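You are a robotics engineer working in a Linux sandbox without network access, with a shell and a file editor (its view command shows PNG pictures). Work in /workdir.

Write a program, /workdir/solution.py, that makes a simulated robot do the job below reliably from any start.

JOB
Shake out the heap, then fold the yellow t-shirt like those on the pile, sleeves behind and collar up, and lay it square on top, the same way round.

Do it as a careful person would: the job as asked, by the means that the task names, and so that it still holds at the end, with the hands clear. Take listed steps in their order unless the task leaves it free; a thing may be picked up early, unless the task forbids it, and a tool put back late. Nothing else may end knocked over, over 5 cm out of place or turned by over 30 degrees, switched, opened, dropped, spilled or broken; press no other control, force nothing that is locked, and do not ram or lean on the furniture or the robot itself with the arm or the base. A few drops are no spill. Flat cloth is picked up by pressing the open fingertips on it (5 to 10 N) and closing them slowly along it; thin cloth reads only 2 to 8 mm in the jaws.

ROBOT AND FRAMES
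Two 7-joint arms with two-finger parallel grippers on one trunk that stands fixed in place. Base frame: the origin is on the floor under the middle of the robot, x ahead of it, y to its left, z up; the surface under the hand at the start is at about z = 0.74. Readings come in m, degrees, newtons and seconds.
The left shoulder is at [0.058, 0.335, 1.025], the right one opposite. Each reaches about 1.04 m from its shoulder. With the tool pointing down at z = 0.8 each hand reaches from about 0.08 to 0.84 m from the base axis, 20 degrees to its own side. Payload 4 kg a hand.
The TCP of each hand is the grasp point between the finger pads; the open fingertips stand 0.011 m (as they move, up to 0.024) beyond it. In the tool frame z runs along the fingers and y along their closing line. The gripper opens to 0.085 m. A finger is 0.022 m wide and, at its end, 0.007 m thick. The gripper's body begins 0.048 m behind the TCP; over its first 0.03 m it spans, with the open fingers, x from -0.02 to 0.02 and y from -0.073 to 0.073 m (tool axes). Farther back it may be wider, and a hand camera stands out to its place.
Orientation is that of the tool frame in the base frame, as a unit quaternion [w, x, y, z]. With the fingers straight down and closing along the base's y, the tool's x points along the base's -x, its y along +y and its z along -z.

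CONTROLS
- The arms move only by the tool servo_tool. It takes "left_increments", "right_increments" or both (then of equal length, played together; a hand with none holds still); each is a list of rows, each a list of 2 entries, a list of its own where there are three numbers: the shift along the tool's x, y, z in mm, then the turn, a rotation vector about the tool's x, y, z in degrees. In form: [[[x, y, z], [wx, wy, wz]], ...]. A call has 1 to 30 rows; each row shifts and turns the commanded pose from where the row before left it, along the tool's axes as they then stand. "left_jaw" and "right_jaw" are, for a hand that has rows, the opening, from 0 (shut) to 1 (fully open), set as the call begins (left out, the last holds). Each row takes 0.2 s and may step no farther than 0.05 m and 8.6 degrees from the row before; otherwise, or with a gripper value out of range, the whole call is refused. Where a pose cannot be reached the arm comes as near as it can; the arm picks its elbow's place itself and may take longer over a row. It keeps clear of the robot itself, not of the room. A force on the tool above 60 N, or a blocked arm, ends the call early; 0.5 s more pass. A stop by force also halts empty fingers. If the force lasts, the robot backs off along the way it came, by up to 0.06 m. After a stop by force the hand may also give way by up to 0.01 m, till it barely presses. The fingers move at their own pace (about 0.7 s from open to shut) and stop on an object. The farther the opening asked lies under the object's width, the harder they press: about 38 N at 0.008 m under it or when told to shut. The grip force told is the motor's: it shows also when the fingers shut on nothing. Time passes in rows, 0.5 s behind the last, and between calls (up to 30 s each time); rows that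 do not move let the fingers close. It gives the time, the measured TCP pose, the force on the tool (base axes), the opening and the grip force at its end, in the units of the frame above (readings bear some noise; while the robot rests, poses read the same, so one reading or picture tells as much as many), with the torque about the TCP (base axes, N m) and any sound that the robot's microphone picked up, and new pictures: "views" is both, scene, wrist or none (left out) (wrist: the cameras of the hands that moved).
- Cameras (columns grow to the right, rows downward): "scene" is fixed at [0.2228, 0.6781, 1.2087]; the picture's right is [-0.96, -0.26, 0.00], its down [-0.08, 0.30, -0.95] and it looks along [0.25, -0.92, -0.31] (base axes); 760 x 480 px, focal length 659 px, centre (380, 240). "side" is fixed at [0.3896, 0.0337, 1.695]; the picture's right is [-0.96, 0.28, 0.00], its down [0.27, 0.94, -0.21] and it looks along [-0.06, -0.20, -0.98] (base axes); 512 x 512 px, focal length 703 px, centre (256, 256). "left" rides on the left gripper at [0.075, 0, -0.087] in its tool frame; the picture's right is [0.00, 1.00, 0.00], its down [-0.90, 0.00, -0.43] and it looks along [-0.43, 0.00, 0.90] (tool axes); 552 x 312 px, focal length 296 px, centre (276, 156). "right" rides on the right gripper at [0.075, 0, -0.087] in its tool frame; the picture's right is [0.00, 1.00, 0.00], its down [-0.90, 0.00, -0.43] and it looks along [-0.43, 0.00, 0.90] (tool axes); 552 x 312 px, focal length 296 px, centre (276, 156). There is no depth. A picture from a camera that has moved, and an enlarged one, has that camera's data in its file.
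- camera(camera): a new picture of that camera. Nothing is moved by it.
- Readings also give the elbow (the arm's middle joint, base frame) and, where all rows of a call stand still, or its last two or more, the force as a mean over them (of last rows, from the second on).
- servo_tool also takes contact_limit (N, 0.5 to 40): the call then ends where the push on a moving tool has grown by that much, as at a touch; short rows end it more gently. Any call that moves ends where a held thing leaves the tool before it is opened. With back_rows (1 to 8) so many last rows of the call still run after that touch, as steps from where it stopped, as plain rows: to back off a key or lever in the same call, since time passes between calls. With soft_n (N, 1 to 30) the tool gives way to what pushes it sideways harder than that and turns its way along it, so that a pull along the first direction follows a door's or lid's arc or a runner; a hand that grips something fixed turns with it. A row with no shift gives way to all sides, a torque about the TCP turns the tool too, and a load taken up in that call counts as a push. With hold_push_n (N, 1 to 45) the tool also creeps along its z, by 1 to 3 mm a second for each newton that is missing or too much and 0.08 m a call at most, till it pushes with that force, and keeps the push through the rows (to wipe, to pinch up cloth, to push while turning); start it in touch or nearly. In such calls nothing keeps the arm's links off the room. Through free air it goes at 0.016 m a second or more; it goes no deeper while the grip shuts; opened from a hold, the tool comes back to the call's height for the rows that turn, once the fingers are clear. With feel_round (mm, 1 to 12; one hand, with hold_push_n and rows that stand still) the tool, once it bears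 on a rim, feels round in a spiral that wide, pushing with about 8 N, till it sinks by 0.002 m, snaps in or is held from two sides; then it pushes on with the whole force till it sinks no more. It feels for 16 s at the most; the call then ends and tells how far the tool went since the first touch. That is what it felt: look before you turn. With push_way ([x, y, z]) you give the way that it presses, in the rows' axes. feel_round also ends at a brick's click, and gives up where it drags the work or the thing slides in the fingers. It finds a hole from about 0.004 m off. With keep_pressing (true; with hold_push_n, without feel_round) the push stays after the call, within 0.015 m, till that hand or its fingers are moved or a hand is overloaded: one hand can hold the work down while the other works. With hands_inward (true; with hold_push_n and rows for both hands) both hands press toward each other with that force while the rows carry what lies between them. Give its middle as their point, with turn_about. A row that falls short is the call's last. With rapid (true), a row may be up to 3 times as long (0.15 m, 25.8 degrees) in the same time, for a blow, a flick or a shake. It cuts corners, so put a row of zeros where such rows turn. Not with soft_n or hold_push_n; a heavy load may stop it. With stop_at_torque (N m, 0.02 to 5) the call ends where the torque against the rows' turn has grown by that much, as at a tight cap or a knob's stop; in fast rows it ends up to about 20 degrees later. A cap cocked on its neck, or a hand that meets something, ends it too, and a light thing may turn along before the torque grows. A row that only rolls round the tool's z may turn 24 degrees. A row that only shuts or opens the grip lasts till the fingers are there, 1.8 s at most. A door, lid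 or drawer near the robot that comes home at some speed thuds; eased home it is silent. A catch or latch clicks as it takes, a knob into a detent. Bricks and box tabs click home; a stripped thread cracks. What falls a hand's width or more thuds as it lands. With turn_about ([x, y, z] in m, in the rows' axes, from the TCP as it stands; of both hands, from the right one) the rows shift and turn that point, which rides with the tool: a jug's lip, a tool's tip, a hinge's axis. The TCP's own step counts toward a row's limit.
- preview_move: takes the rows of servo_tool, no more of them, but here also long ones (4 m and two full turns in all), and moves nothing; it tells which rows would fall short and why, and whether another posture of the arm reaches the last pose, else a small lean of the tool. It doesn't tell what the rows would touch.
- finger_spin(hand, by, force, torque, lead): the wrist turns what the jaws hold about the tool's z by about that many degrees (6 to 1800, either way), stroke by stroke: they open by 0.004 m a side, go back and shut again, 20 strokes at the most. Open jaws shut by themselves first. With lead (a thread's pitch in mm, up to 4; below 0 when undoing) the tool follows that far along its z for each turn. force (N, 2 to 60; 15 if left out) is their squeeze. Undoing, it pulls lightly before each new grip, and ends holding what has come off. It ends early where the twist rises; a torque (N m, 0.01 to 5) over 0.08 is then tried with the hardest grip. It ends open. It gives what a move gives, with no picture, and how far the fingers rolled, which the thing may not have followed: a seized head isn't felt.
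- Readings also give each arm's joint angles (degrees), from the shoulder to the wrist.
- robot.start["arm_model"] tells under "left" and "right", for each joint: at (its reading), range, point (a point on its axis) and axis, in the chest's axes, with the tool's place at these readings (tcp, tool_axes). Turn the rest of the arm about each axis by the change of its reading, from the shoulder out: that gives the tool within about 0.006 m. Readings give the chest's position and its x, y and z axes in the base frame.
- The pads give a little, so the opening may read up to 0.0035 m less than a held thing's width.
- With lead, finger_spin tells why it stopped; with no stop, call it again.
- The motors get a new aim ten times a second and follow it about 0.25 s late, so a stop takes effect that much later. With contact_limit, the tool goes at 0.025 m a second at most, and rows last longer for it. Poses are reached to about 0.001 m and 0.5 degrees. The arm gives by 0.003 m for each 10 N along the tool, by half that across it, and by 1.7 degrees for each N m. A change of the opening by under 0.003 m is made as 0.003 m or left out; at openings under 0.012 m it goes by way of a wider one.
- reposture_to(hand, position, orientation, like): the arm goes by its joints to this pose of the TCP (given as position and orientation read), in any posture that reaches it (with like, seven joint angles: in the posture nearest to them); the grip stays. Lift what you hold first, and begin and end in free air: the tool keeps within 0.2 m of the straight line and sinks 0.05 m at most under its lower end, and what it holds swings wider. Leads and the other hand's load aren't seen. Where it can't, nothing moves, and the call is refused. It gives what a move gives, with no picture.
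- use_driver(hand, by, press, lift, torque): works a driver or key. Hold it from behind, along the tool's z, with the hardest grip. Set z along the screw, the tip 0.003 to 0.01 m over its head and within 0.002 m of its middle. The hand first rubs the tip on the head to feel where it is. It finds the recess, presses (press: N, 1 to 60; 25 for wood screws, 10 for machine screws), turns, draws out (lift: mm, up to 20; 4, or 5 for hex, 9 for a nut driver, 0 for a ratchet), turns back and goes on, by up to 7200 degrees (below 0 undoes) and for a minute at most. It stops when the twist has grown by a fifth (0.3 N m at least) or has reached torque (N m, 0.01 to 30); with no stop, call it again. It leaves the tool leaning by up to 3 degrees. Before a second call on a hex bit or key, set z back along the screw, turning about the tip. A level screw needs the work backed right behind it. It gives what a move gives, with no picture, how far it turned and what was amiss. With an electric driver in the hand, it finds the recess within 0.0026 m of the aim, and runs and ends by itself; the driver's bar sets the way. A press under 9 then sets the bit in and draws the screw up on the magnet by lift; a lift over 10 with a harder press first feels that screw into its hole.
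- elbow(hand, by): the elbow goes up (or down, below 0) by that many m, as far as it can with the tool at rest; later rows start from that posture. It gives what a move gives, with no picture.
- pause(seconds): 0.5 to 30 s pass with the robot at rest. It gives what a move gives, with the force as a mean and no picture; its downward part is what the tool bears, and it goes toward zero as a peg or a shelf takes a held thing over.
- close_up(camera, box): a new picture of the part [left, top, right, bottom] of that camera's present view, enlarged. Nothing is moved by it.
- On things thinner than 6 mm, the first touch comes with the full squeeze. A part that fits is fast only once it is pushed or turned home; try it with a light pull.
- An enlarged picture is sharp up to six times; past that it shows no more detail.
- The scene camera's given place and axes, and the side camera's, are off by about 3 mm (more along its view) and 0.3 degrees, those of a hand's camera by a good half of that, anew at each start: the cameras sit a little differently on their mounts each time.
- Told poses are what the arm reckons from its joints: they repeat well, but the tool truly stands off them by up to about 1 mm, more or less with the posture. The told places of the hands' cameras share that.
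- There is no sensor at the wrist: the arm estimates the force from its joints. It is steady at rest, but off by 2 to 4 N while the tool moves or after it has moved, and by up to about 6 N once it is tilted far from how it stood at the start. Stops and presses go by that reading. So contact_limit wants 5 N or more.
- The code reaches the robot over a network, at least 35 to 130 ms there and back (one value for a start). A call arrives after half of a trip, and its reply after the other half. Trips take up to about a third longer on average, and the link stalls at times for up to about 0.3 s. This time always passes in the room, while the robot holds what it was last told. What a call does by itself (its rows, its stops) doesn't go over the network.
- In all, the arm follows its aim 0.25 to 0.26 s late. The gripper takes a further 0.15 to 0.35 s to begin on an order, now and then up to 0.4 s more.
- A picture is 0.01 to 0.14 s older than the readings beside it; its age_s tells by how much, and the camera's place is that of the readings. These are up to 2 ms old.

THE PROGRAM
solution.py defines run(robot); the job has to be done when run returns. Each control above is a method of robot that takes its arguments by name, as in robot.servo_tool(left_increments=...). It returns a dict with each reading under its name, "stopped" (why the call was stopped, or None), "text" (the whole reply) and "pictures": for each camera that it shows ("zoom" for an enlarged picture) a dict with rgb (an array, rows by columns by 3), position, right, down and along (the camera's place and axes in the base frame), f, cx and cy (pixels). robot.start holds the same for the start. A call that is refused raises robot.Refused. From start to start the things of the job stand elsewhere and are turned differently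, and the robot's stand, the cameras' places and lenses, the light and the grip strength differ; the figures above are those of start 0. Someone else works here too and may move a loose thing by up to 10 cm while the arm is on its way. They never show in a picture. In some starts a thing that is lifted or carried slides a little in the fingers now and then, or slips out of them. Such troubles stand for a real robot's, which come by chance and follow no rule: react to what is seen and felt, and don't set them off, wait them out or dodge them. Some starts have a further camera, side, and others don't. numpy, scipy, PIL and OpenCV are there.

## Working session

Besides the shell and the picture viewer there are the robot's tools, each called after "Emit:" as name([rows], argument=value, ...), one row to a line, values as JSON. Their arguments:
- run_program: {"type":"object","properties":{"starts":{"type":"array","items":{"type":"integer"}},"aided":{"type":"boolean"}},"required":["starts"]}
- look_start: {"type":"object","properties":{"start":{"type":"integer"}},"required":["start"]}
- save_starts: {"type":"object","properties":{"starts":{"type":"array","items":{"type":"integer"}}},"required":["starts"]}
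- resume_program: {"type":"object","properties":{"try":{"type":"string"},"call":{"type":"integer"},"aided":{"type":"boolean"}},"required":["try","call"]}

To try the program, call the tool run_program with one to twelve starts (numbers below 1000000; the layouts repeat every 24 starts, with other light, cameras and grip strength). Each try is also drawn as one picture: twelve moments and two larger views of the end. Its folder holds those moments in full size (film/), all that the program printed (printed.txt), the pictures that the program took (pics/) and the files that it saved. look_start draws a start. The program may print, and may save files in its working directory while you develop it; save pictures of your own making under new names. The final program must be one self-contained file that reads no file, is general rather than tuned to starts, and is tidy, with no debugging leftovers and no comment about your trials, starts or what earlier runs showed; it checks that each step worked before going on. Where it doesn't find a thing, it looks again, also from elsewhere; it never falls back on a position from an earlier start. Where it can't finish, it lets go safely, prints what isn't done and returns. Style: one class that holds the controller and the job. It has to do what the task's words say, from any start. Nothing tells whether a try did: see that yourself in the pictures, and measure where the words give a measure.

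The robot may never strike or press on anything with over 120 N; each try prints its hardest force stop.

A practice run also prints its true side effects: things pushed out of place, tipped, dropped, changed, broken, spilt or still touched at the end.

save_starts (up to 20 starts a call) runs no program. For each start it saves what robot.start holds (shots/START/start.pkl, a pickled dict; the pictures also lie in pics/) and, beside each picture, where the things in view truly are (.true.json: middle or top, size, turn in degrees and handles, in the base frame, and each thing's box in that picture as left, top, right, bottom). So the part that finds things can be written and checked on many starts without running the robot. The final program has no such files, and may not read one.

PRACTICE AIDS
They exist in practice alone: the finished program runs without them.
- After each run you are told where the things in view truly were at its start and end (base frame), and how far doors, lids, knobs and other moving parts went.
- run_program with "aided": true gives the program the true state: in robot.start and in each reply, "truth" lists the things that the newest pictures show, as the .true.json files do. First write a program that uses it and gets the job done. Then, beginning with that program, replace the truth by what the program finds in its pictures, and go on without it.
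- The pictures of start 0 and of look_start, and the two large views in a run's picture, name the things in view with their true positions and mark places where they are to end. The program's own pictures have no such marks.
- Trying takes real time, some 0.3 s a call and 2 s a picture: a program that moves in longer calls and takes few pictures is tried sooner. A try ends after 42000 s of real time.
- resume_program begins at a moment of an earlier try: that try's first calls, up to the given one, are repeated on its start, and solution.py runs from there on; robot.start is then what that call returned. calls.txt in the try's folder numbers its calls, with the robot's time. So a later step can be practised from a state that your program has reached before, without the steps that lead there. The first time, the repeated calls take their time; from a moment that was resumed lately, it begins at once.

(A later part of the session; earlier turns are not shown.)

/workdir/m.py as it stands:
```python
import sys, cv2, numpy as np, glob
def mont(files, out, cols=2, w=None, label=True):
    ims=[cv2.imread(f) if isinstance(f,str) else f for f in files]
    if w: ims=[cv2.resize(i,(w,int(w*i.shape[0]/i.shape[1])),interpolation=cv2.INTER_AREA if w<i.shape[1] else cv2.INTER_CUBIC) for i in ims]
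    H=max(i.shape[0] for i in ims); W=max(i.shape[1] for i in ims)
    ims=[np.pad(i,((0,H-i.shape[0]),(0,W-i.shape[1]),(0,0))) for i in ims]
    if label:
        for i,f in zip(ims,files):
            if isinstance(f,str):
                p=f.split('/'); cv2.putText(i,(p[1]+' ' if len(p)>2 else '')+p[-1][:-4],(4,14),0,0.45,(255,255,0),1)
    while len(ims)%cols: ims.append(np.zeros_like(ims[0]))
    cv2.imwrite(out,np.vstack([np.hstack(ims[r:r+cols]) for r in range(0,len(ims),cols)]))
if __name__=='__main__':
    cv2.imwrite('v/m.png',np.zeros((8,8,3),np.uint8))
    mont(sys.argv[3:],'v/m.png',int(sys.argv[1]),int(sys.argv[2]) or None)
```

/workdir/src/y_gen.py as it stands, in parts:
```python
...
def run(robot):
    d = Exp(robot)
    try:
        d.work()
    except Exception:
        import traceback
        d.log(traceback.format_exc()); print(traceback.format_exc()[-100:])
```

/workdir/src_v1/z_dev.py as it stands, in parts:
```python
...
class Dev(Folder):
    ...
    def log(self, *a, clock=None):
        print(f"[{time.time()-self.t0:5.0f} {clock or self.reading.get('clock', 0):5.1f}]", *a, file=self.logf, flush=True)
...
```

Emit:
run_program(starts=[2,3,4,6,8,12,13,16,18,21,22,11], aided=true)

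```text
start 2: the program ran to its end; ended at 188 s after 91 calls; force stops 0; side effects: child tee is still touched; picture: runs/009_start2/film.png
truly, at the start (base frame, m): yellow t-shirt middle [0.604, 0.017, 0.774], its own corners (two of the hem, then the upper outer ends) [[0.503, -0.008, 0.742], [0.597, -0.015, 0.741], [0.682, -0.041, 0.743], [0.564, 0.113, 0.741]], the middle of its top edge [0.7, 0.063, 0.751], 23% lying open; folded yellow t-shirt middle [0.489, -0.303, 0.778], turned -78.0 degrees; folded yellow t-shirt middle [0.492, -0.296, 0.758], turned -79.0 degrees; pile board middle [0.492, -0.3, 0.744], turned -78.0 degrees
truly, at the end (base frame, m): yellow t-shirt middle [0.658, 0.102, 0.754], its own corners (two of the hem, then the upper outer ends) [[0.754, 0.203, 0.747], [0.752, -0.018, 0.75], [0.678, 0.143, 0.745], [0.653, 0.077, 0.749]], the middle of its top edge [0.705, 0.096, 0.758], 31% lying open; folded yellow t-shirt middle [0.492, -0.296, 0.758], turned -79.0 degrees; pile board middle [0.492, -0.3, 0.744], turned -78.0 degrees; folded yellow t-shirt middle [0.489, -0.303, 0.778], turned -78.0 degrees
se Setback("a hand does not get to the cloth")
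<run_path>.Setback: a hand does not get to the cloth

start 3: the program ran to its end; ended at 214 s after 107 calls; force stops 0; side effects: none; picture: runs/009_start3/film.png
truly, at the start (base frame, m): yellow t-shirt middle [0.531, 0.027, 0.774], its own corners (two of the hem, then the upper outer ends) [[0.428, 0.01, 0.742], [0.522, -0.005, 0.741], [0.604, -0.037, 0.743], [0.499, 0.125, 0.741]], the middle of its top edge [0.63, 0.065, 0.751], 23% lying open; folded yellow t-shirt middle [0.631, -0.268, 0.778], turned -111.0 degrees; folded yellow t-shirt middle [0.631, -0.268, 0.758], turned -113.0 degrees; pile board middle [0.635, -0.268, 0.744], turned -112.0 degrees
truly, at the end (base frame, m): yellow t-shirt middle [0.683, 0.088, 0.754], its own corners (two of the hem, then the upper outer ends) [[0.797, 0.143, 0.757], [0.772, -0.025, 0.745], [0.641, -0.046, 0.743], [0.698, 0.094, 0.745]], the middle of its top edge [0.733, 0.107, 0.762], 34% lying open; folded yellow t-shirt middle [0.631, -0.268, 0.758], turned -113.0 degrees; folded yellow t-shirt middle [0.631, -0.268, 0.778], turned -111.0 degrees; pile board middle [0.635, -0.268, 0.744], turned -112.0 degrees
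se Setback("a hand does not get to the cloth")
<run_path>.Setback: a hand does not get to the cloth

start 4: the program ran to its end; ended at 190 s after 88 calls; force stops 0; side effects: child tee is still touched; picture: runs/009_start4/film.png
truly, at the start (base frame, m): yellow t-shirt middle [0.555, 0.062, 0.774], its own corners (two of the hem, then the upper outer ends) [[0.453, 0.084, 0.742], [0.535, 0.036, 0.741], [0.601, -0.024, 0.743], [0.561, 0.166, 0.741]], the middle of its top edge [0.662, 0.062, 0.751], 23% lying open; folded yellow t-shirt middle [0.566, -0.266, 0.778], turned -95.0 degrees; folded yellow t-shirt middle [0.569, -0.263, 0.758], turned -96.0 degrees; pile board middle [0.57, -0.264, 0.744], turned -95.0 degrees
truly, at the end (base frame, m): yellow t-shirt middle [0.585, 0.212, 0.76], its own corners (two of the hem, then the upper outer ends) [[0.492, 0.302, 0.761], [0.646, 0.313, 0.742], [0.636, 0.216, 0.791], [0.626, 0.194, 0.778]], the middle of its top edge [0.652, 0.115, 0.751], 29% lying open
se Setback("a hand does not get to the cloth")
<run_path>.Setback: a hand does not get to the cloth

start 6: the program ran to its end; ended at 274 s after 125 calls; force stops 0; side effects: none; picture: runs/009_start6/film.png
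truly, at the start (base frame, m): yellow t-shirt middle [0.513, 0.025, 0.774], its own corners (two of the hem, then the upper outer ends) [[0.417, -0.015, 0.742], [0.511, -0.008, 0.741], [0.599, -0.02, 0.743], [0.459, 0.114, 0.741]], the middle of its top edge [0.6, 0.086, 0.751], 23% lying open; folded yellow t-shirt middle [0.457, -0.295, 0.778], turned -97.0 degrees; folded yellow t-shirt middle [0.459, -0.293, 0.758], turned -98.0 degrees; pile board middle [0.46, -0.294, 0.744], turned -97.0 degrees
truly, at the end (base frame, m): yellow t-shirt middle [0.458, -0.296, 0.805], its own corners (two of the hem, then the upper outer ends) [[0.46, -0.246, 0.79], [0.424, -0.342, 0.792], [0.435, -0.281, 0.803], [0.52, -0.27, 0.814]], the middle of its top edge [0.543, -0.36, 0.79], 26% lying open; folded yellow t-shirt middle [0.457, -0.295, 0.778], turned -97.0 degrees; folded yellow t-shirt middle [0.459, -0.293, 0.758], turned -98.0 degrees; pile board middle [0.46, -0.294, 0.744], turned -97.0 degrees

start 8: the program ran to its end; ended at 234 s after 117 calls; force stops 0; side effects: none; picture: runs/009_start8/film.png
truly, at the start (base frame, m): yellow t-shirt middle [0.622, 0.042, 0.774], its own corners (two of the hem, then the upper outer ends) [[0.52, 0.018, 0.742], [0.615, 0.01, 0.741], [0.7, -0.016, 0.743], [0.583, 0.138, 0.741]], the middle of its top edge [0.718, 0.087, 0.751], 22% lying open; folded yellow t-shirt middle [0.582, -0.26, 0.778], turned -100.0 degrees; folded yellow t-shirt middle [0.584, -0.259, 0.758], turned -101.0 degrees; pile board middle [0.586, -0.259, 0.744], turned -100.0 degrees
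truly, at the end (base frame, m): yellow t-shirt middle [0.64, 0.157, 0.756], its own corners (two of the hem, then the upper outer ends) [[0.696, 0.27, 0.753], [0.723, 0.11, 0.759], [0.594, 0.15, 0.749], [0.621, 0.166, 0.752]], the middle of its top edge [0.69, 0.154, 0.759], 30% lying open; folded yellow t-shirt middle [0.584, -0.259, 0.758], turned -101.0 degrees; folded yellow t-shirt middle [0.582, -0.26, 0.778], turned -100.0 degrees; pile board middle [0.586, -0.259, 0.744], turned -100.0 degrees
se Setback("a hand does not get to the cloth")
<run_path>.Setback: a hand does not get to the cloth

start 12: the program ran to its end; ended at 172 s after 76 calls; force stops 0; side effects: none; picture: runs/009_start12/film.png
truly, at the start (base frame, m): yellow t-shirt middle [0.544, 0.018, 0.774], its own corners (two of the hem, then the upper outer ends) [[0.441, 0.001, 0.742], [0.535, -0.014, 0.741], [0.617, -0.046, 0.743], [0.512, 0.116, 0.741]], the middle of its top edge [0.643, 0.056, 0.751], 23% lying open; folded yellow t-shirt middle [0.538, -0.252, 0.778], turned -91.0 degrees; folded yellow t-shirt middle [0.542, -0.25, 0.758], turned -93.0 degrees; pile board middle [0.542, -0.251, 0.744], turned -92.0 degrees
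truly, at the end (base frame, m): yellow t-shirt middle [0.575, 0.152, 0.747], its own corners (two of the hem, then the upper outer ends) [[0.704, -0.017, 0.742], [0.47, -0.023, 0.742], [0.604, 0.179, 0.753], [0.607, 0.26, 0.767]], the middle of its top edge [0.495, 0.317, 0.742], 59% lying open
se Setback("a hand does not get to the cloth")
<run_path>.Setback: a hand does not get to the cloth

start 13: the program ran to its end; ended at 269 s after 131 calls; force stops 0; side effects: none; picture: runs/009_start13/film.png
truly, at the start (base frame, m): yellow t-shirt middle [0.531, -0.044, 0.774], its own corners (two of the hem, then the upper outer ends) [[0.43, -0.069, 0.742], [0.524, -0.076, 0.741], [0.609, -0.102, 0.743], [0.491, 0.052, 0.741]], the middle of its top edge [0.627, 0.002, 0.751], 23% lying open; folded yellow t-shirt middle [0.558, -0.279, 0.778], turned -79.0 degrees; folded yellow t-shirt middle [0.56, -0.272, 0.758], turned -81.0 degrees; pile board middle [0.561, -0.276, 0.744], turned -80.0 degrees
truly, at the end (base frame, m): yellow t-shirt middle [0.497, -0.249, 0.797], its own corners (two of the hem, then the upper outer ends) [[0.468, -0.2, 0.769], [0.517, -0.188, 0.774], [0.493, -0.364, 0.79], [0.472, -0.234, 0.795]], the middle of its top edge [0.627, -0.255, 0.794], 30% lying open; folded yellow t-shirt middle [0.558, -0.279, 0.778], turned -79.0 degrees; folded yellow t-shirt middle [0.56, -0.272, 0.758], turned -81.0 degrees; pile board middle [0.561, -0.276, 0.744], turned -80.0 degrees

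start 16: the program ran to its end; ended at 247 s after 116 calls; force stops 0; side effects: none; picture: runs/009_start16/film.png
truly, at the start (base frame, m): yellow t-shirt middle [0.627, 0.001, 0.774], its own corners (two of the hem, then the upper outer ends) [[0.529, -0.034, 0.742], [0.624, -0.031, 0.741], [0.711, -0.048, 0.743], [0.578, 0.092, 0.741]], the middle of its top edge [0.718, 0.057, 0.751], 23% lying open; folded yellow t-shirt middle [0.557, -0.315, 0.778], turned -99.0 degrees; folded yellow t-shirt middle [0.559, -0.313, 0.758], turned -100.0 degrees; pile board middle [0.56, -0.314, 0.744], turned -99.0 degrees
truly, at the end (base frame, m): yellow t-shirt middle [0.561, 0.173, 0.758], its own corners (two of the hem, then the upper outer ends) [[0.524, 0.266, 0.752], [0.659, 0.275, 0.753], [0.588, 0.154, 0.75], [0.579, 0.184, 0.754]], the middle of its top edge [0.511, 0.176, 0.784], 28% lying open
se Setback("a hand does not get to the cloth")
<run_path>.Setback: a hand does not get to the cloth

start 18: the program ran to its end; ended at 248 s after 118 calls; force stops 0; side effects: none; picture: runs/009_start18/film.png
truly, at the start (base frame, m): yellow t-shirt middle [0.523, 0.037, 0.774], its own corners (two of the hem, then the upper outer ends) [[0.42, 0.048, 0.742], [0.507, 0.009, 0.741], [0.578, -0.044, 0.743], [0.519, 0.14, 0.741]], the middle of its top edge [0.63, 0.048, 0.751], 23% lying open; folded yellow t-shirt middle [0.567, -0.262, 0.778], turned -91.0 degrees; folded yellow t-shirt middle [0.57, -0.26, 0.758], turned -93.0 degrees; pile board middle [0.57, -0.261, 0.744], turned -92.0 degrees
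truly, at the end (base frame, m): yellow t-shirt middle [0.558, -0.236, 0.807], its own corners (two of the hem, then the upper outer ends) [[0.65, -0.218, 0.793], [0.509, -0.167, 0.779], [0.54, -0.282, 0.79], [0.547, -0.233, 0.805]], the middle of its top edge [0.668, -0.258, 0.792], 27% lying open; folded yellow t-shirt middle [0.567, -0.262, 0.778], turned -91.0 degrees; folded yellow t-shirt middle [0.57, -0.26, 0.758], turned -93.0 degrees

start 21: the program ran to its end; ended at 307 s after 151 calls; force stops 0; side effects: none; picture: runs/009_start21/film.png
truly, at the start (base frame, m): yellow t-shirt middle [0.552, 0.013, 0.774], its own corners (two of the hem, then the upper outer ends) [[0.463, -0.041, 0.742], [0.556, -0.02, 0.741], [0.644, -0.019, 0.743], [0.486, 0.093, 0.741]], the middle of its top edge [0.631, 0.085, 0.751], 22% lying open; folded yellow t-shirt middle [0.512, -0.292, 0.778], turned -59.0 degrees; folded yellow t-shirt middle [0.512, -0.29, 0.758], turned -61.0 degrees; pile board middle [0.514, -0.289, 0.744], turned -60.0 degrees
truly, at the end (base frame, m): yellow t-shirt middle [0.509, 0.145, 0.755], its own corners (two of the hem, then the upper outer ends) [[0.633, 0.177, 0.768], [0.632, 0.048, 0.761], [0.563, 0.186, 0.749], [0.436, 0.183, 0.766]], the middle of its top edge [0.511, 0.213, 0.754], 35% lying open; folded yellow t-shirt middle [0.512, -0.29, 0.758], turned -61.0 degrees; pile board middle [0.514, -0.289, 0.744], turned -60.0 degrees; folded yellow t-shirt middle [0.512, -0.292, 0.778], turned -59.0 degrees
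se Setback("a hand does not get to the cloth")
<run_path>.Setback: a hand does not get to the cloth

start 22: the program ran to its end; ended at 201 s after 91 calls; force stops 0; side effects: child tee is still touched; picture: runs/009_start22/film.png
truly, at the start (base frame, m): yellow t-shirt middle [0.604, -0.056, 0.774], its own corners (two of the hem, then the upper outer ends) [[0.5, -0.064, 0.742], [0.592, -0.087, 0.741], [0.671, -0.126, 0.743], [0.581, 0.045, 0.741]], the middle of its top edge [0.706, -0.027, 0.751], 23% lying open; folded yellow t-shirt middle [0.661, -0.295, 0.778], turned -93.0 degrees; folded yellow t-shirt middle [0.664, -0.293, 0.758], turned -94.0 degrees; pile board middle [0.664, -0.294, 0.744], turned -93.0 degrees
truly, at the end (base frame, m): yellow t-shirt middle [0.662, 0.112, 0.754], its own corners (two of the hem, then the upper outer ends) [[0.705, 0.208, 0.764], [0.702, -0.001, 0.741], [0.658, 0.067, 0.745], [0.685, 0.105, 0.745]], the middle of its top edge [0.738, 0.11, 0.772], 30% lying open; folded yellow t-shirt middle [0.664, -0.293, 0.758], turned -94.0 degrees; folded yellow t-shirt middle [0.661, -0.295, 0.778], turned -93.0 degrees; pile board middle [0.664, -0.294, 0.744], turned -93.0 degrees
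se Setback("a hand does not get to the cloth")
<run_path>.Setback: a hand does not get to the cloth

start 11: the program ran to its end; ended at 79 s after 40 calls; force stops 0; side effects: none; picture: runs/009_start11/film.png
truly, at the start (base frame, m): yellow t-shirt middle [0.443, 0.011, 0.774], its own corners (two of the hem, then the upper outer ends) [[0.339, 0.005, 0.742], [0.431, -0.02, 0.741], [0.51, -0.06, 0.743], [0.422, 0.112, 0.741]], the middle of its top edge [0.546, 0.038, 0.751], 23% lying open; folded yellow t-shirt middle [0.588, -0.276, 0.778], turned -123.0 degrees; folded yellow t-shirt middle [0.586, -0.272, 0.758], turned -124.0 degrees; pile board middle [0.592, -0.276, 0.744], turned -124.0 degrees
truly, at the end (base frame, m): yellow t-shirt middle [0.432, 0.203, 0.755], its own corners (two of the hem, then the upper outer ends) [[0.453, 0.205, 0.742], [0.353, 0.039, 0.742], [0.453, 0.027, 0.741], [0.435, 0.421, 0.741]], the middle of its top edge [0.457, 0.229, 0.753], 42% lying open; folded yellow t-shirt middle [0.588, -0.276, 0.778], turned -123.0 degrees; folded yellow t-shirt middle [0.586, -0.272, 0.758], turned -124.0 degrees; pile board middle [0.592, -0.276, 0.744], turned -124.0 degrees
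s, initial, where)
ValueError: zero-size array to reduction operation maximum which has no identity
```

```bash
cd /workdir; for s in 2 3 4 6 8 12 13 16 18 21 22 11; do echo == $s $(tail -n1 runs/009_start$s/calls.txt) $(grep '^\[' runs/009_start$s/log.txt | tail -1 | cut -c1-14); grep -E "NOTE (pair|span|setback)|TRUTH (spread|trail)" runs/009_start$s/log.txt | sed -E "s/.*NOTE //; s/.*TRUTH ([a-zA-Z_]*).*lies_open': ([0-9.]*).*/\1=\2/; s/face_up/fu/; s/[][',]//g" | tr '\n' '|'; echo; grep -B1 -m1 Traceback runs/009_start$s/log.txt | head -1 | sed -E 's/.*(\{.(left|right) hand|\{.stopped)/\1/' | cut -c1-200; done
```

```text
== 2 91 187.7 s servo_tool [ 1624 187.7]
pair sS HhSs drag -1 fu False|span 0.4|spread_sS=0.67|pair Hh H h S s drag 1 fu False|span 0.27|spread_Hh=0.97|
{'stopped': 'stopped in row 8 (right hand): the arm was blocked; the commanded pose is now the measured one', 'stops so far': 1, 'stopped in row 8 (right hand)': 'the arm was blocked; the commanded po
== 3 107 214.4 s servo_tool [ 1798 214.4]
pair sS HhSs drag -1 fu False|span 0.399|spread_sS=0.65|pair Hh H h S s drag 1 fu False|span 0.27|spread_Hh=0.88|pair shoulders H s drag -1 fu False|span 0.27|spread_shoulders=0.9|
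[ 1798 214.4] #107 servo_tool rows=8 {'rapid': True, 'left_jaw': 0.5882352941176471, 'right_jaw': 0.5882352941176471} | l 0.7624 0.1361 0.8288 F 3.0 0.6 7.2 w 49.9 | r 0.7434 0.0125 0.7933 F -0.7 -0.1
== 4 88 189.8 s servo_tool [ 1729 189.8]
pair sS HhSs drag -1 fu False|span 0.403|spread_sS=0.66|pair Hh H h S s drag 1 fu False|span 0.27|spread_Hh=0.91|pair sH H h S s drag -1 fu False|span 0.276|spread_sH=0.96|
{'stopped': 'stopped in row 8 (right hand): the arm was blocked; the commanded pose is now the measured one', 'stops so far': 1, 'stopped in row 8 (right hand)': 'the arm was blocked; the commanded po
== 6 125 273.9 s servo_tool [ 2418 273.9]
pair sH HhSs drag -1 fu True|span 0.165|spread_sH=0.51|pair Hh H h S s drag -1 fu False|setback a move with the cloth was cut short|spread_Hh=0.55|pair sS S s drag -1 fu False|span 0.427|spread_sS=0.7|pair Hh H h S s drag 1 fu False|span 0.27|spread_Hh=0.96|pair sH H h S s drag 1 fu False|span 0.289|spread_sH=0.86|
== 8 117 233.9 s servo_tool [ 2038 233.9]
pair sH HhSs drag -1 fu True|setback a move with the cloth was cut short|spread_sH=0.2|pair None H drag -1 fu False|span 0.278|spread_None=0.47|pair sS S s drag -1 fu True|span 0.345|spread_sS=0.74|pair Hh H h S s drag 1 fu False|span 0.27|spread_Hh=0.9|
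[ 2038 233.9] #117 servo_tool rows=8 {'rapid': True, 'right_jaw': 0.5882352941176471} | l 0.3567 0.6548 1.0831 F -0.2 0.4 1.1 w 85.3 | r 0.6822 0.1504 0.7973 F 0.1 -1.9 -4.6 w 50.5 {'stops so far': 1}
== 12 76 171.7 s servo_tool [ 1441 171.7]
pair sS HhSs drag -1 fu True|span 0.397|spread_sS=0.65|pair Hh H h S s drag 1 fu False|span 0.27|spread_Hh=0.94|pair sH H S s drag 1 fu False|span 0.285|spread_sH=0.9|
{'left hand out of reach, approached as far as the arm can': 'row 6 (row 6: the arm would meet the other arm; short by 0.011 m and 0.0 degrees)'}
== 13 131 269.2 s servo_tool [ 2271 269.2]
trail=0.4|pair sh h s drag -1 fu False|span 0.406|spread_sh=0.68|pair Sh h S s drag -1 fu True|span 0.313|spread_Sh=0.87|pair Hh H h S drag -1 fu False|span 0.27|spread_Hh=0.91|
== 16 116 246.7 s servo_tool [ 2177 246.7]
trail=0.4|pair sh h s drag -1 fu False|span 0.437|spread_sh=0.64|pair Sh h S s drag -1 fu True|span 0.319|spread_Sh=0.81|pair Hh H h S drag -1 fu False|span 0.27|spread_Hh=0.9|pair sH H h S s drag -1 fu False|span 0.312|spread_sH=0.92|
{'stopped': 'stopped in row 9 (right hand): the arm was blocked; the commanded pose is now the measured one', 'stops so far': 1, 'stopped in row 9 (right hand)': 'the arm was blocked; the commanded po
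== 18 118 247.6 s servo_tool [ 2234 247.6]
pair sS HhSs drag -1 fu False|span 0.387|spread_sS=0.66|pair Hh H h S s drag 1 fu False|span 0.27|spread_Hh=0.93|pair shoulders H h S drag -1 fu False|span 0.27|spread_shoulders=0.93|
== 21 151 306.7 s servo_tool [ 2467 306.7]
trail=0.36|pair sh h s drag -1 fu False|span 0.441|spread_sh=0.66|pair Sh h S s drag -1 fu True|span 0.34|spread_Sh=0.75|pair SH H S drag -1 fu False|span 0.47|spread_SH=0.62|pair sH H S s drag 1 fu False|span 0.293|spread_sH=0.87|pair Hh H h s drag 1 fu False|span 0.27|spread_Hh=0.92|
{'stopped': 'stopped in row 7 (right hand): the arm was blocked; the commanded pose is now the measured one', 'stops so far': 1, 'stopped in row 7 (right hand)': 'the arm was blocked; the commanded po
== 22 91 201.4 s servo_tool [ 1787 201.4]
pair sS HhSs drag -1 fu True|span 0.392|spread_sS=0.68|pair Hh H h S s drag 1 fu False|span 0.27|spread_Hh=0.94|
{'stopped': 'stopped in row 8 (right hand): the arm was blocked; the commanded pose is now the measured one', 'stops so far': 1, 'stopped in row 8 (right hand)': 'the arm was blocked; the commanded po
== 11 40 78.5 s close_up [ 401 78.2]
trail=0.42|pair Sh h S s drag -1 fu False|setback a hand does not get to the cloth|spread_Sh=0.42|pair Sh h S s drag -1 fu False|setback a hand does not get to the cloth|spread_Sh=0.42|pair Sh h S s drag -1 fu False|setback a hand does not get to the cloth|spread_Sh=0.42|pair Sh h S s drag -1 fu False|setback a hand does not get to the cloth|spread_Sh=0.42|pair Sh h S s drag -1 fu False|setback a hand does not get to the cloth|spread_Sh=0.42|
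[  401  78.2] TRUTH spread_Sh {'centre': [0.432, 0.203, 0.755], 'top_z': 0.785, 'own_corners': [[0.453, 0.205, 0.742], [0.353, 0.039, 0.742], [0.453, 0.027, 0.741], [0.435, 0.421, 0.741]], 'lies_open'
```

```bash
cd /workdir && ls runs/009_start2/s*.png runs/009_start4/s*.png | xargs -n1 basename | tr '\n' ' '; cat > mm.py <<'E'
"""rows of debug pictures cropped round the cloth: mm.py PX pattern run..."""
import sys, glob, cv2, numpy as np, re
px=int(sys.argv[1]); pat=re.compile(sys.argv[2]); half=int(sys.argv[3]); cols=int(sys.argv[4]); rows=[]
def crop(f):
    i=cv2.imread(f); a=np.log(cv2.GaussianBlur(i,(0,0),2).astype(np.float32)+2); m=((a[...,1]-a[...,0])>0.55).astype(np.uint8)
    if '99_end' in f: c=(i.shape[1]/2,i.shape[0]/2); h=150
    else:
        m[:,-60:]=0; n,l,st,ce=cv2.connectedComponentsWithStats(m); k=1+np.argmax(st[1:,4]); c=(st[k,0]+st[k,2]/2,st[k,1]+st[k,3]/2); h=half
    o=cv2.resize(cv2.getRectSubPix(i,(2*h,2*h),c),(px,px),interpolation=cv2.INTER_AREA)
    o=np.clip(o*min(2.0,200/np.percentile(o[...,2],97)),0,255).astype(np.uint8)
    cv2.putText(o,f.split('start')[1].replace('/',' ')[:-4],(2,12),0,0.42,(255,255,255),1); return o
ims=[]
for r in sys.argv[5:]:
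    row=[crop(f) for f in sorted(glob.glob(f'runs/{r}/[rs][0-9]*.png')) if pat.search(f.split('/')[-1])]
    if cols<=0: rows.append(row)
    else: ims+=row
if cols>0: rows=[ims[i:i+cols] for i in range(0,len(ims),cols)]
n=max(map(len,rows)); cv2.imwrite('v/m.png',np.vstack([np.hstack(r+[np.zeros((px,px,3),np.uint8)]*(n-len(r))) for r in rows]))
E
python3 mm.py 215 '^r' 235 0 009_start2 009_start22 009_start3 009_start18 009_start4
```

```text
s02_heap.png s04_spread_sS.png s06_spread_Hh.png s07_pre0h.png s09_pre0s.png s11_pre1h.png s13_pre1s.png s15_prehalf.png s17_half.png s02_heap.png s04_spread_sS.png s06_spread_Hh.png s08_spread_sH.png s09_pre0.png s11_pre1.png s13_prehalf.png s15_half.png 
```

View /workdir/v/m.png

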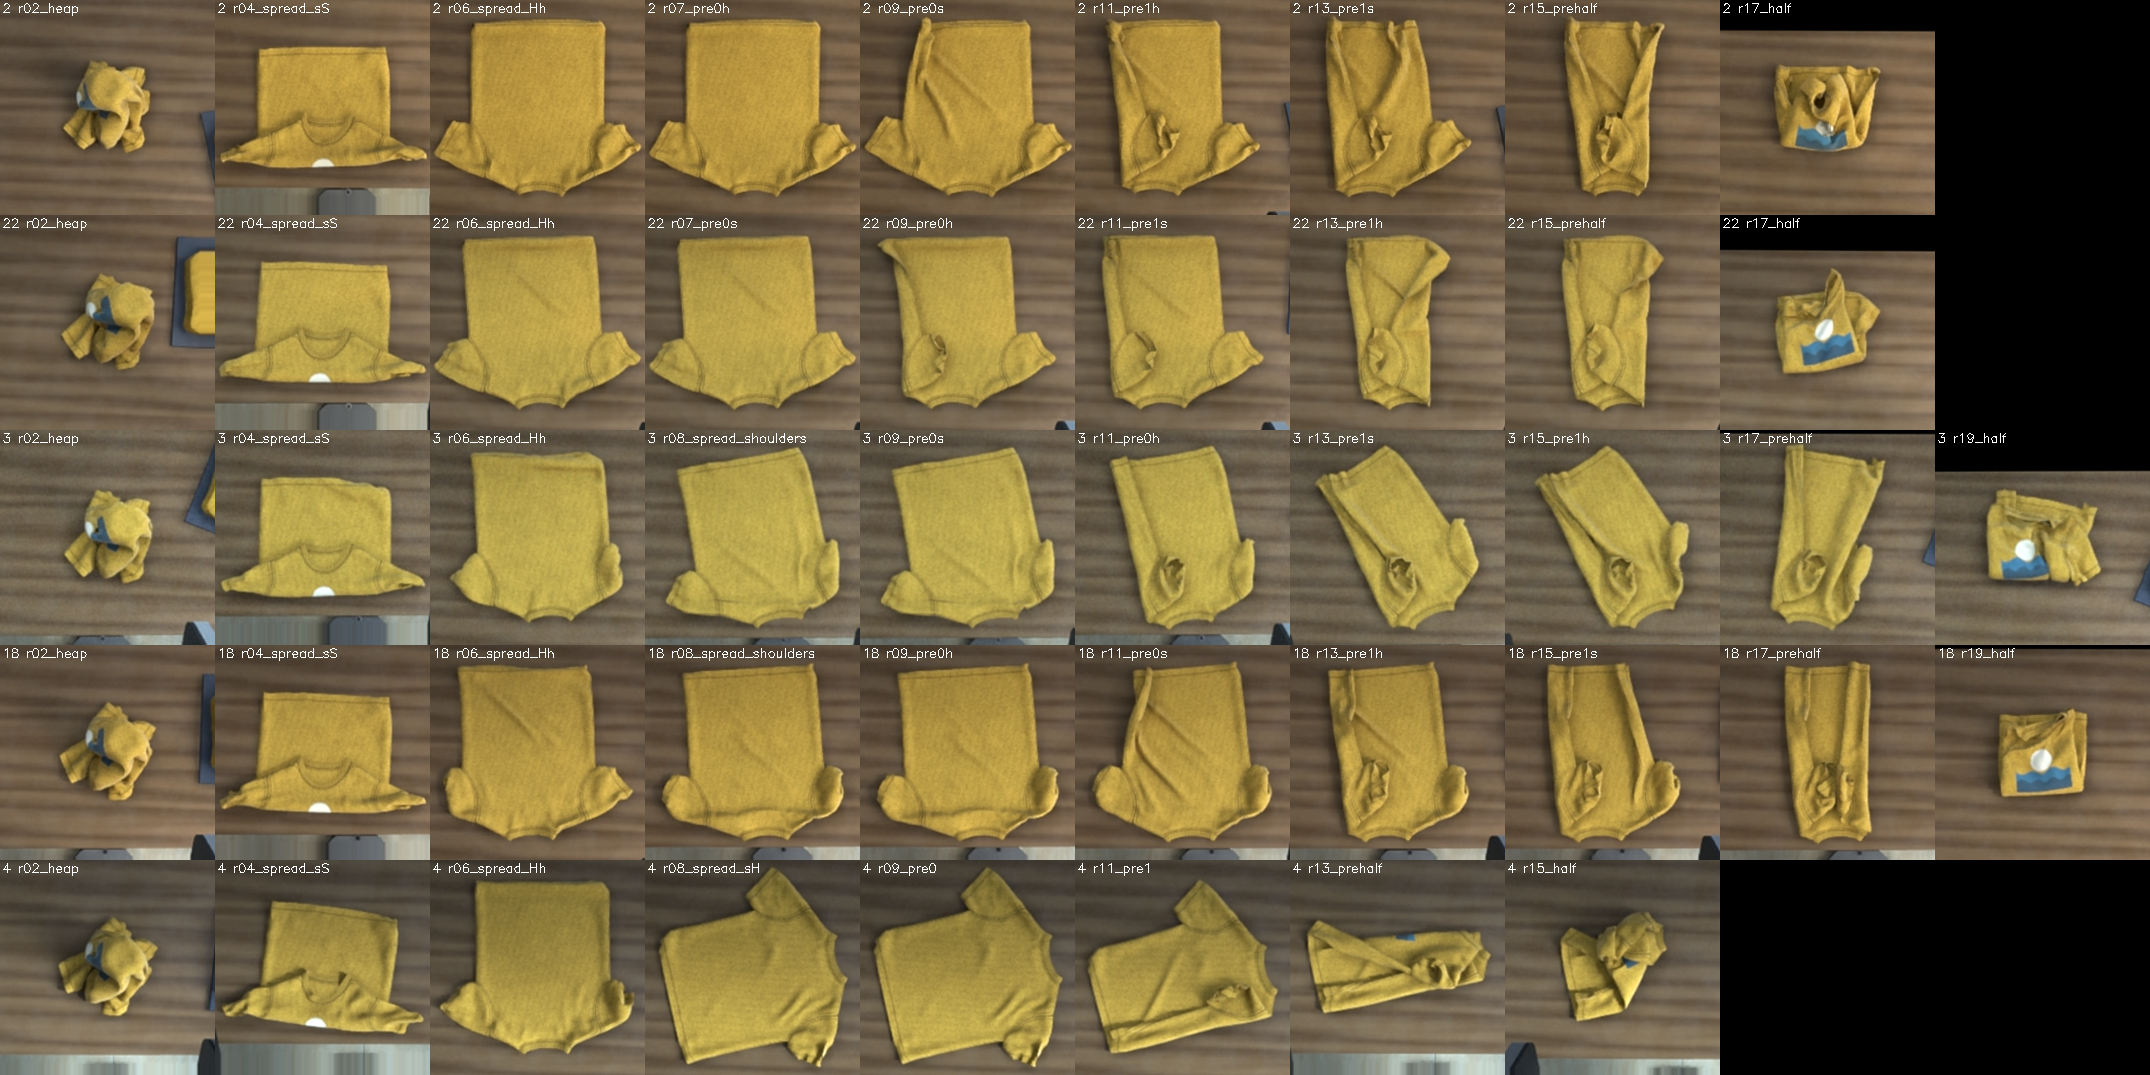

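```bash
cd /workdir && python3 mm.py 190 '^r.*(spread|pre|half)|s99' 235 10 009_start6 009_start12 009_start13 009_start16 009_start8 && cp v/m.png v/m1.png; ls runs/009_start18/pics | grep -v json | tr '\n' ' '
```

```text
000_left.png 000_right.png 000_scene.png 000_side.png 005_left.png 005_right.png 007_right.png 010_left.png 011_zoom.png 023_scene.png 029_left.png 031_zoom.png 042_scene.png 049_left.png 050_zoom.png 051_zoom.png 063_scene.png 069_left.png 070_zoom.png 071_zoom.png 079_scene.png 083_left.png 091_scene.png 095_left.png 102_scene.png 106_left.png 113_scene.png 117_left.png 125_scene.png 129_left.png 130_zoom.png 137_scene.png 139_scene.png 143_right.png 
```

View /workdir/v/m1.png

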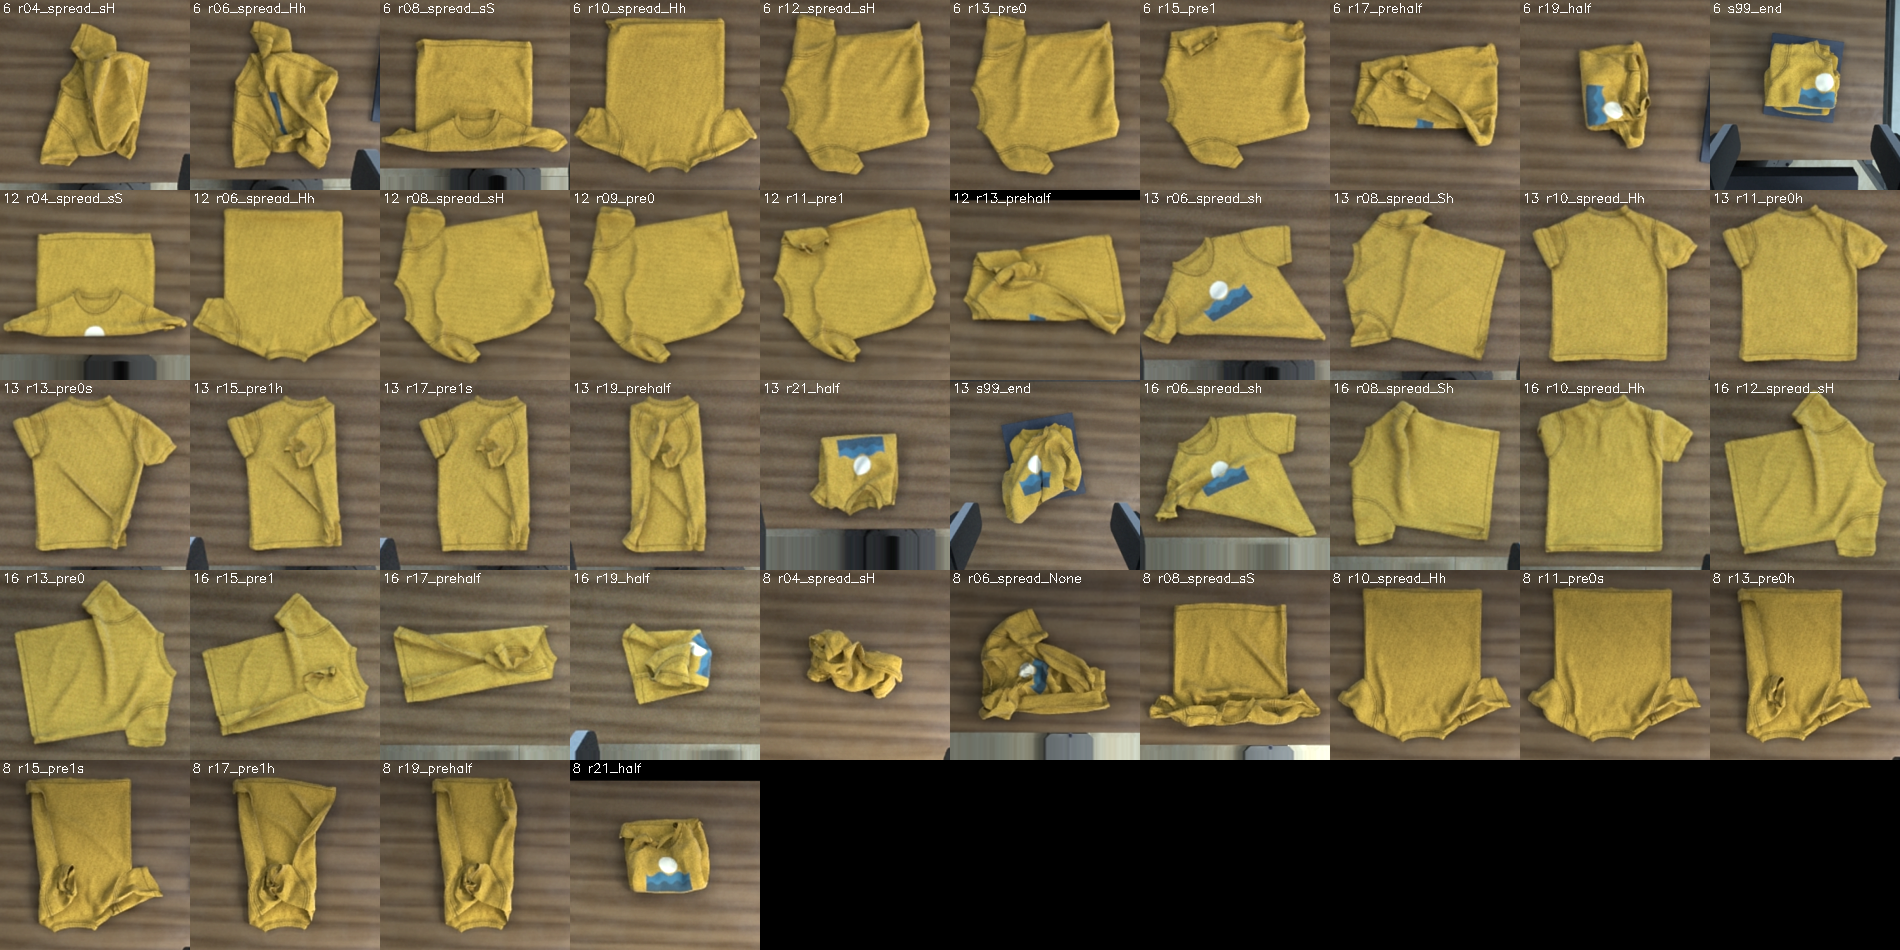

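```bash
cd /workdir && python3 - <<'E'
import cv2, glob
from m import mont
z=lambda s:sorted(glob.glob(f'runs/009_start{s}/pics/*zoom.png'))
sc=lambda s:sorted(glob.glob(f'runs/009_start{s}/pics/*scene.png'))
print([f[-12:] for f in z(2)])
fs=[z(2)[0],z(2)[1],z(2)[3],z(18)[-1],z(8)[-1],'runs/009_start18/pics/143_right.png']
ims=[cv2.imread(f) for f in fs]
for f in [sc(18)[-3],sc(18)[-2],sc(18)[-1]]:
    i=cv2.imread(f); ims.append(cv2.resize(i[100:480,60:732],(552,312),interpolation=cv2.INTER_AREA))
mont(ims,'v/m.png',3)
E
```

```text
['011_zoom.png', '031_zoom.png', '050_zoom.png', '051_zoom.png', '112_zoom.png']
```

View /workdir/v/m.png

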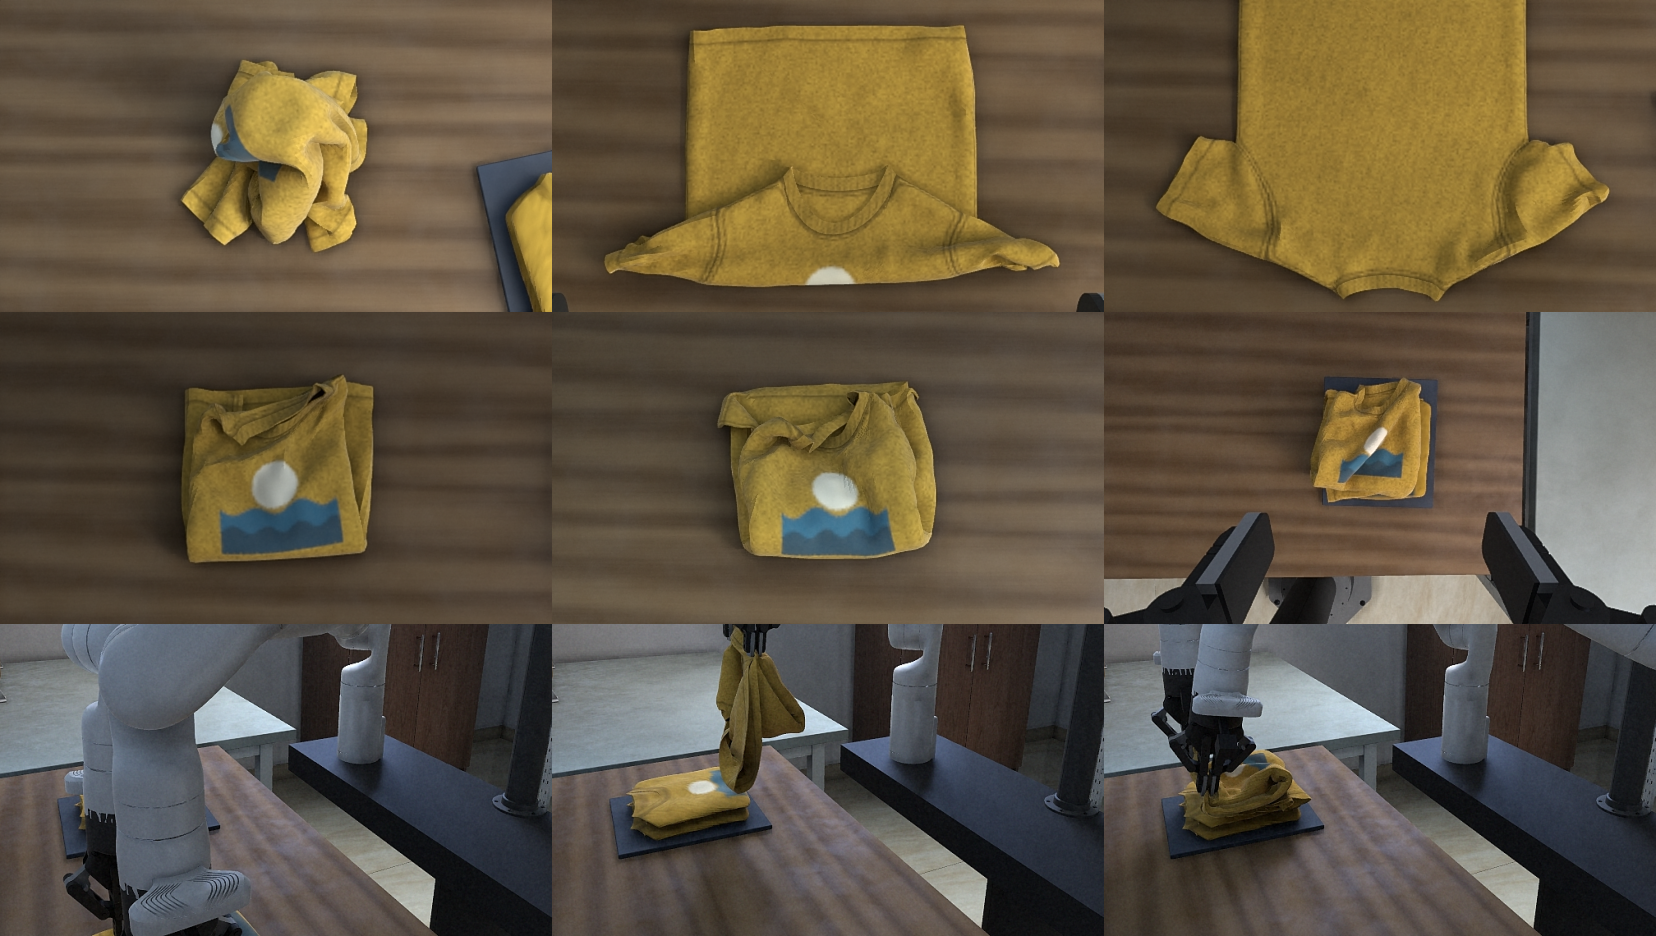

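```bash
cd /workdir && for s in 2 4 22 3 8 12; do echo == $s; grep -B1 -m1 Traceback runs/009_start$s/log.txt | head -1 | cut -c1-330;  grep -E "NOTE \{'middle" runs/009_start$s/log.txt | tail -1 | sed 's/np.float64//g; s/array//g' | cut -c1-170; done; grep -B1 "NOTE setback" runs/009_start{6,8,11}/log.txt | grep servo | cut -c1-420 | head -3; tail -n 16 runs/009_start18/log.txt | cut -c1-210 | grep -v TRUTH
```

```text
== 2
[ 1624 187.7] #91 servo_tool rows=8 {'rapid': True, 'right_jaw': 0.5882352941176471} | l 0.3651 0.6004 1.0804 F 0.5 1.0 -0.5 w 85.3 | r 0.6905 0.0925 0.7822 F -1.4 0.4 -6.5 w 50.5 {'stopped': 'stopped in row 8 (right hand): the arm was blocked; the commanded pose is now the measured one', 'stops so far': 1, 'stopped in row 8 (ri
[ 1610 183.8] NOTE {'middle': ([0.67984561, 0.10115217]), 'up': ([ 0.99767469, -0.06815583]), 'length': (0.1636831259582125), 'width': (0.2097462554404092)}
== 4
[ 1729 189.8] #88 servo_tool rows=8 {'rapid': True, 'right_jaw': 0.5882352941176471} | l 0.3618 0.7526 1.0811 F 0.4 2.5 2.8 w 85.3 | r 0.5397 0.2634 0.7720 F 0.9 -0.6 -3.4 w 50.0 {'stopped': 'stopped in row 8 (right hand): the arm was blocked; the commanded pose is now the measured one', 'stops so far': 1, 'stopped in row 8 (rig
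[ 1717 185.6] NOTE {'middle': ([0.55671829, 0.22156819]), 'up': ([-0.0587565 ,  0.99827234]), 'length': (0.22514577893733462), 'width': (0.20262413937351603)}
== 22
[ 1787 201.4] #91 servo_tool rows=8 {'rapid': True, 'right_jaw': 0.5882352941176471} | l 0.3621 0.5954 1.0835 F -0.2 -0.7 0.5 w 84.8 | r 0.7247 0.0905 0.7960 F 2.5 -0.4 5.1 w 50.4 {'stopped': 'stopped in row 8 (right hand): the arm was blocked; the commanded pose is now the measured one', 'stops so far': 1, 'stopped in row 8 (ri
[ 1775 196.9] NOTE {'middle': ([0.6789636 , 0.10753705]), 'up': ([ 0.98028208, -0.19760327]), 'length': (0.22305774961479397), 'width': (0.2150774365041147)}
== 3
[ 1798 214.4] #107 servo_tool rows=8 {'rapid': True, 'left_jaw': 0.5882352941176471, 'right_jaw': 0.5882352941176471} | l 0.7624 0.1361 0.8288 F 3.0 0.6 7.2 w 49.9 | r 0.7434 0.0125 0.7933 F -0.7 -0.1 -5.0 w 49.9 
[ 1791 211.3] NOTE {'middle': ([0.69915353, 0.07951732]), 'up': ([ 0.99790622, -0.0646775 ]), 'length': (0.1794822180359713), 'width': (0.2446445476905257)}
== 8
[ 2038 233.9] #117 servo_tool rows=8 {'rapid': True, 'right_jaw': 0.5882352941176471} | l 0.3567 0.6548 1.0831 F -0.2 0.4 1.1 w 85.3 | r 0.6822 0.1504 0.7973 F 0.1 -1.9 -4.6 w 50.5 {'stops so far': 1}
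[ 2033 230.5] NOTE {'middle': ([0.66447224, 0.15222121]), 'up': ([0.98956225, 0.14410604]), 'length': (0.16508336963373632), 'width': (0.20326603796913936)}
== 12
[ 1441 171.7] #76 servo_tool rows=9 {'rapid': True, 'left_jaw': 0.5882352941176471, 'right_jaw': 0.5882352941176471} | l 0.5821 0.2741 0.9874 F 3.3 9.1 1.7 w 50.4 | r 0.4814 0.1988 0.9414 F -4.3 -9.7 -1.2 w 50.4 {'left hand out of reach, approached as far as the arm can': 'row 6 (row 6: the arm would meet the other arm; short by
[ 1434 166.0] NOTE {'middle': ([0.5814278 , 0.14365066]), 'up': ([-0.11479362,  0.99338936]), 'length': (0.38531271164352976), 'width': (0.19741154275728992)}
runs/009_start6/log.txt-[  670  70.2] #29 servo_tool rows=10 {'rapid': True} | l 0.3083 0.0020 0.9382 F 0.3 0.5 -0.4 w 3.9 | r 0.4968 -0.0277 0.9589 F -0.4 0.6 0.7 w 3.9 {'left hand out of reach, approached as far as the arm can': 'row 3 (row 3: the arm would meet the other arm; short by 0.023 m and 0.0 degrees)'}
runs/009_start8/log.txt-[  235  34.9] #13 servo_tool rows=7 {'rapid': True} | l 0.5816 0.1879 1.1681 F 11.3 4.4 12.4 w 2.3 | r 0.5638 0.0892 1.1317 F -19.1 -10.1 5.5 w 3.5 {'stopped': 'stopped in row 7 (left hand): the arm was blocked; the commanded pose is now the measured one', 'stops so far': 1, 'stopped in row 7 (left hand)': 'the arm was blocked; the commanded pose is now the measured one'}
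runs/009_start11/log.txt-[  356  53.5] #21 servo_tool rows=7 {'rapid': True, 'left_jaw': 0.47058823529411764, 'right_jaw': 0.47058823529411764} | l 0.4320 0.0671 0.9830 F -0.5 5.7 2.5 w 40.0 | r 0.3684 -0.0168 0.9466 F -0.2 -5.7 -3.7 w 39.5 {'left hand out of reach, approached as far as the arm can': 'row 5 (row 5: the arm would meet the other arm; short by 0.068 m and 3.0 degrees)', 'right hand out of reach, approac
[ 1962 212.7] #102 servo_tool rows=2 {'left_jaw': 0.3529411764705882, 'right_jaw': 0.3529411764705882} | l 0.6356 0.2098 0.7817 F 2.3 -0.7 -1.4 w 30.4 | r 0.6520 0.0803 0.7846 F -0.6 0.2 0.1 w 29.5 
[ 1976 214.1] #103 servo_tool rows=3 {} | l 0.6371 0.2099 0.9020 F 0.4 -1.6 -0.9 w 30.4 | r 0.6505 0.0798 0.9046 F -0.7 -0.8 -1.1 w 29.5 
[ 1983 217.9] #104 servo_tool rows=8 {'rapid': True, 'left_jaw': 1.0, 'right_jaw': 1.0} | l 0.3808 0.1378 1.3368 F 0.1 -1.9 -0.3 w 84.8 | r 0.3603 -0.3626 1.0818 F -1.3 0.0 -0.3 w 85.2 
[ 1985 218.7] #105 servo_tool rows=1 {'views': 'wrist'} | l 0.3809 0.1378 1.3368 F 0.2 -1.8 -0.3 w 84.8 
[ 1985 218.7] NOTE {'middle': array([0.6131936 , 0.13972762]), 'up': array([ 0.99930182, -0.03736148]), 'length': np.float64(0.17855210570924876), 'width': np.float64(0.19068999294100344)}
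[ 1991 223.4] #107 servo_tool rows=10 {'rapid': True, 'left_jaw': 0.5882352941176471, 'right_jaw': 0.5882352941176471} | l 0.6743 0.1976 0.8169 F -0.3 -0.3 -1.3 w 49.9 | r 0.6653 0.0741 0.8133 F 0.2 -0.8 0.5 w 
[ 2009 225.4] #108 servo_tool rows=3 {} | l 0.6725 0.1978 0.7712 F 0.7 -0.7 0.9 w 49.9 | r 0.6656 0.0746 0.7706 F 0.2 -0.3 3.7 w 50.4 
[ 2025 226.6] #109 servo_tool rows=3 {'hold_push_n': 7.0} | l 0.6731 0.1978 0.7688 F -0.1 -1.3 5.8 w 50.4 | r 0.6658 0.0748 0.7698 F -0.3 -1.8 5.9 w 50.8 
[ 2066 229.0] #110 servo_tool rows=2 {'hold_push_n': 7.0, 'left_jaw': 0.0, 'right_jaw': 0.0} | l 0.6738 0.1978 0.7724 F -0.6 0.2 7.5 w 4.8 | r 0.6658 0.0760 0.7715 F -1.3 -0.9 7.5 w 6.7 
[ 2130 234.4] #111 servo_tool rows=19 {} | l 0.4582 -0.1973 1.0432 F 1.1 -0.3 -1.3 w 4.3 | r 0.4558 -0.3144 1.0508 F -0.3 -1.0 -1.0 w 6.5 
[ 2193 239.0] #113 servo_tool rows=14 {} | l 0.6237 -0.1980 0.8403 F 0.0 -0.6 -1.1 w 4.3 | r 0.6244 -0.3206 0.8487 F 0.7 -0.8 -0.3 w 6.5 
[ 2214 240.7] #115 servo_tool rows=2 {'left_jaw': 0.3529411764705882, 'right_jaw': 0.3529411764705882} | l 0.6237 -0.1980 0.8403 F 0.2 -0.5 -0.9 w 29.5 | r 0.6245 -0.3205 0.8488 F 0.9 -0.8 -0.1 w 30.4 
[ 2229 242.8] #116 servo_tool rows=3 {} | l 0.6225 -0.1963 0.9576 F -0.4 -1.2 -1.8 w 29.5 | r 0.6248 -0.3197 0.9682 F -0.2 -0.6 0.0 w 30.4 
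[ 2233 246.8] #117 servo_tool rows=10 {'rapid': True, 'right_jaw': 1.0} | l 0.3573 0.4992 1.0787 F -0.2 -1.6 -1.5 w 29.5 | r 0.5228 -0.2572 1.1954 F 0.1 -0.6 -0.5 w 85.2 
[ 2234 247.6] #118 servo_tool rows=1 {'views': 'wrist'} | r 0.5230 -0.2571 1.1955 F 0.1 -0.4 -0.3 w 85.2 
```

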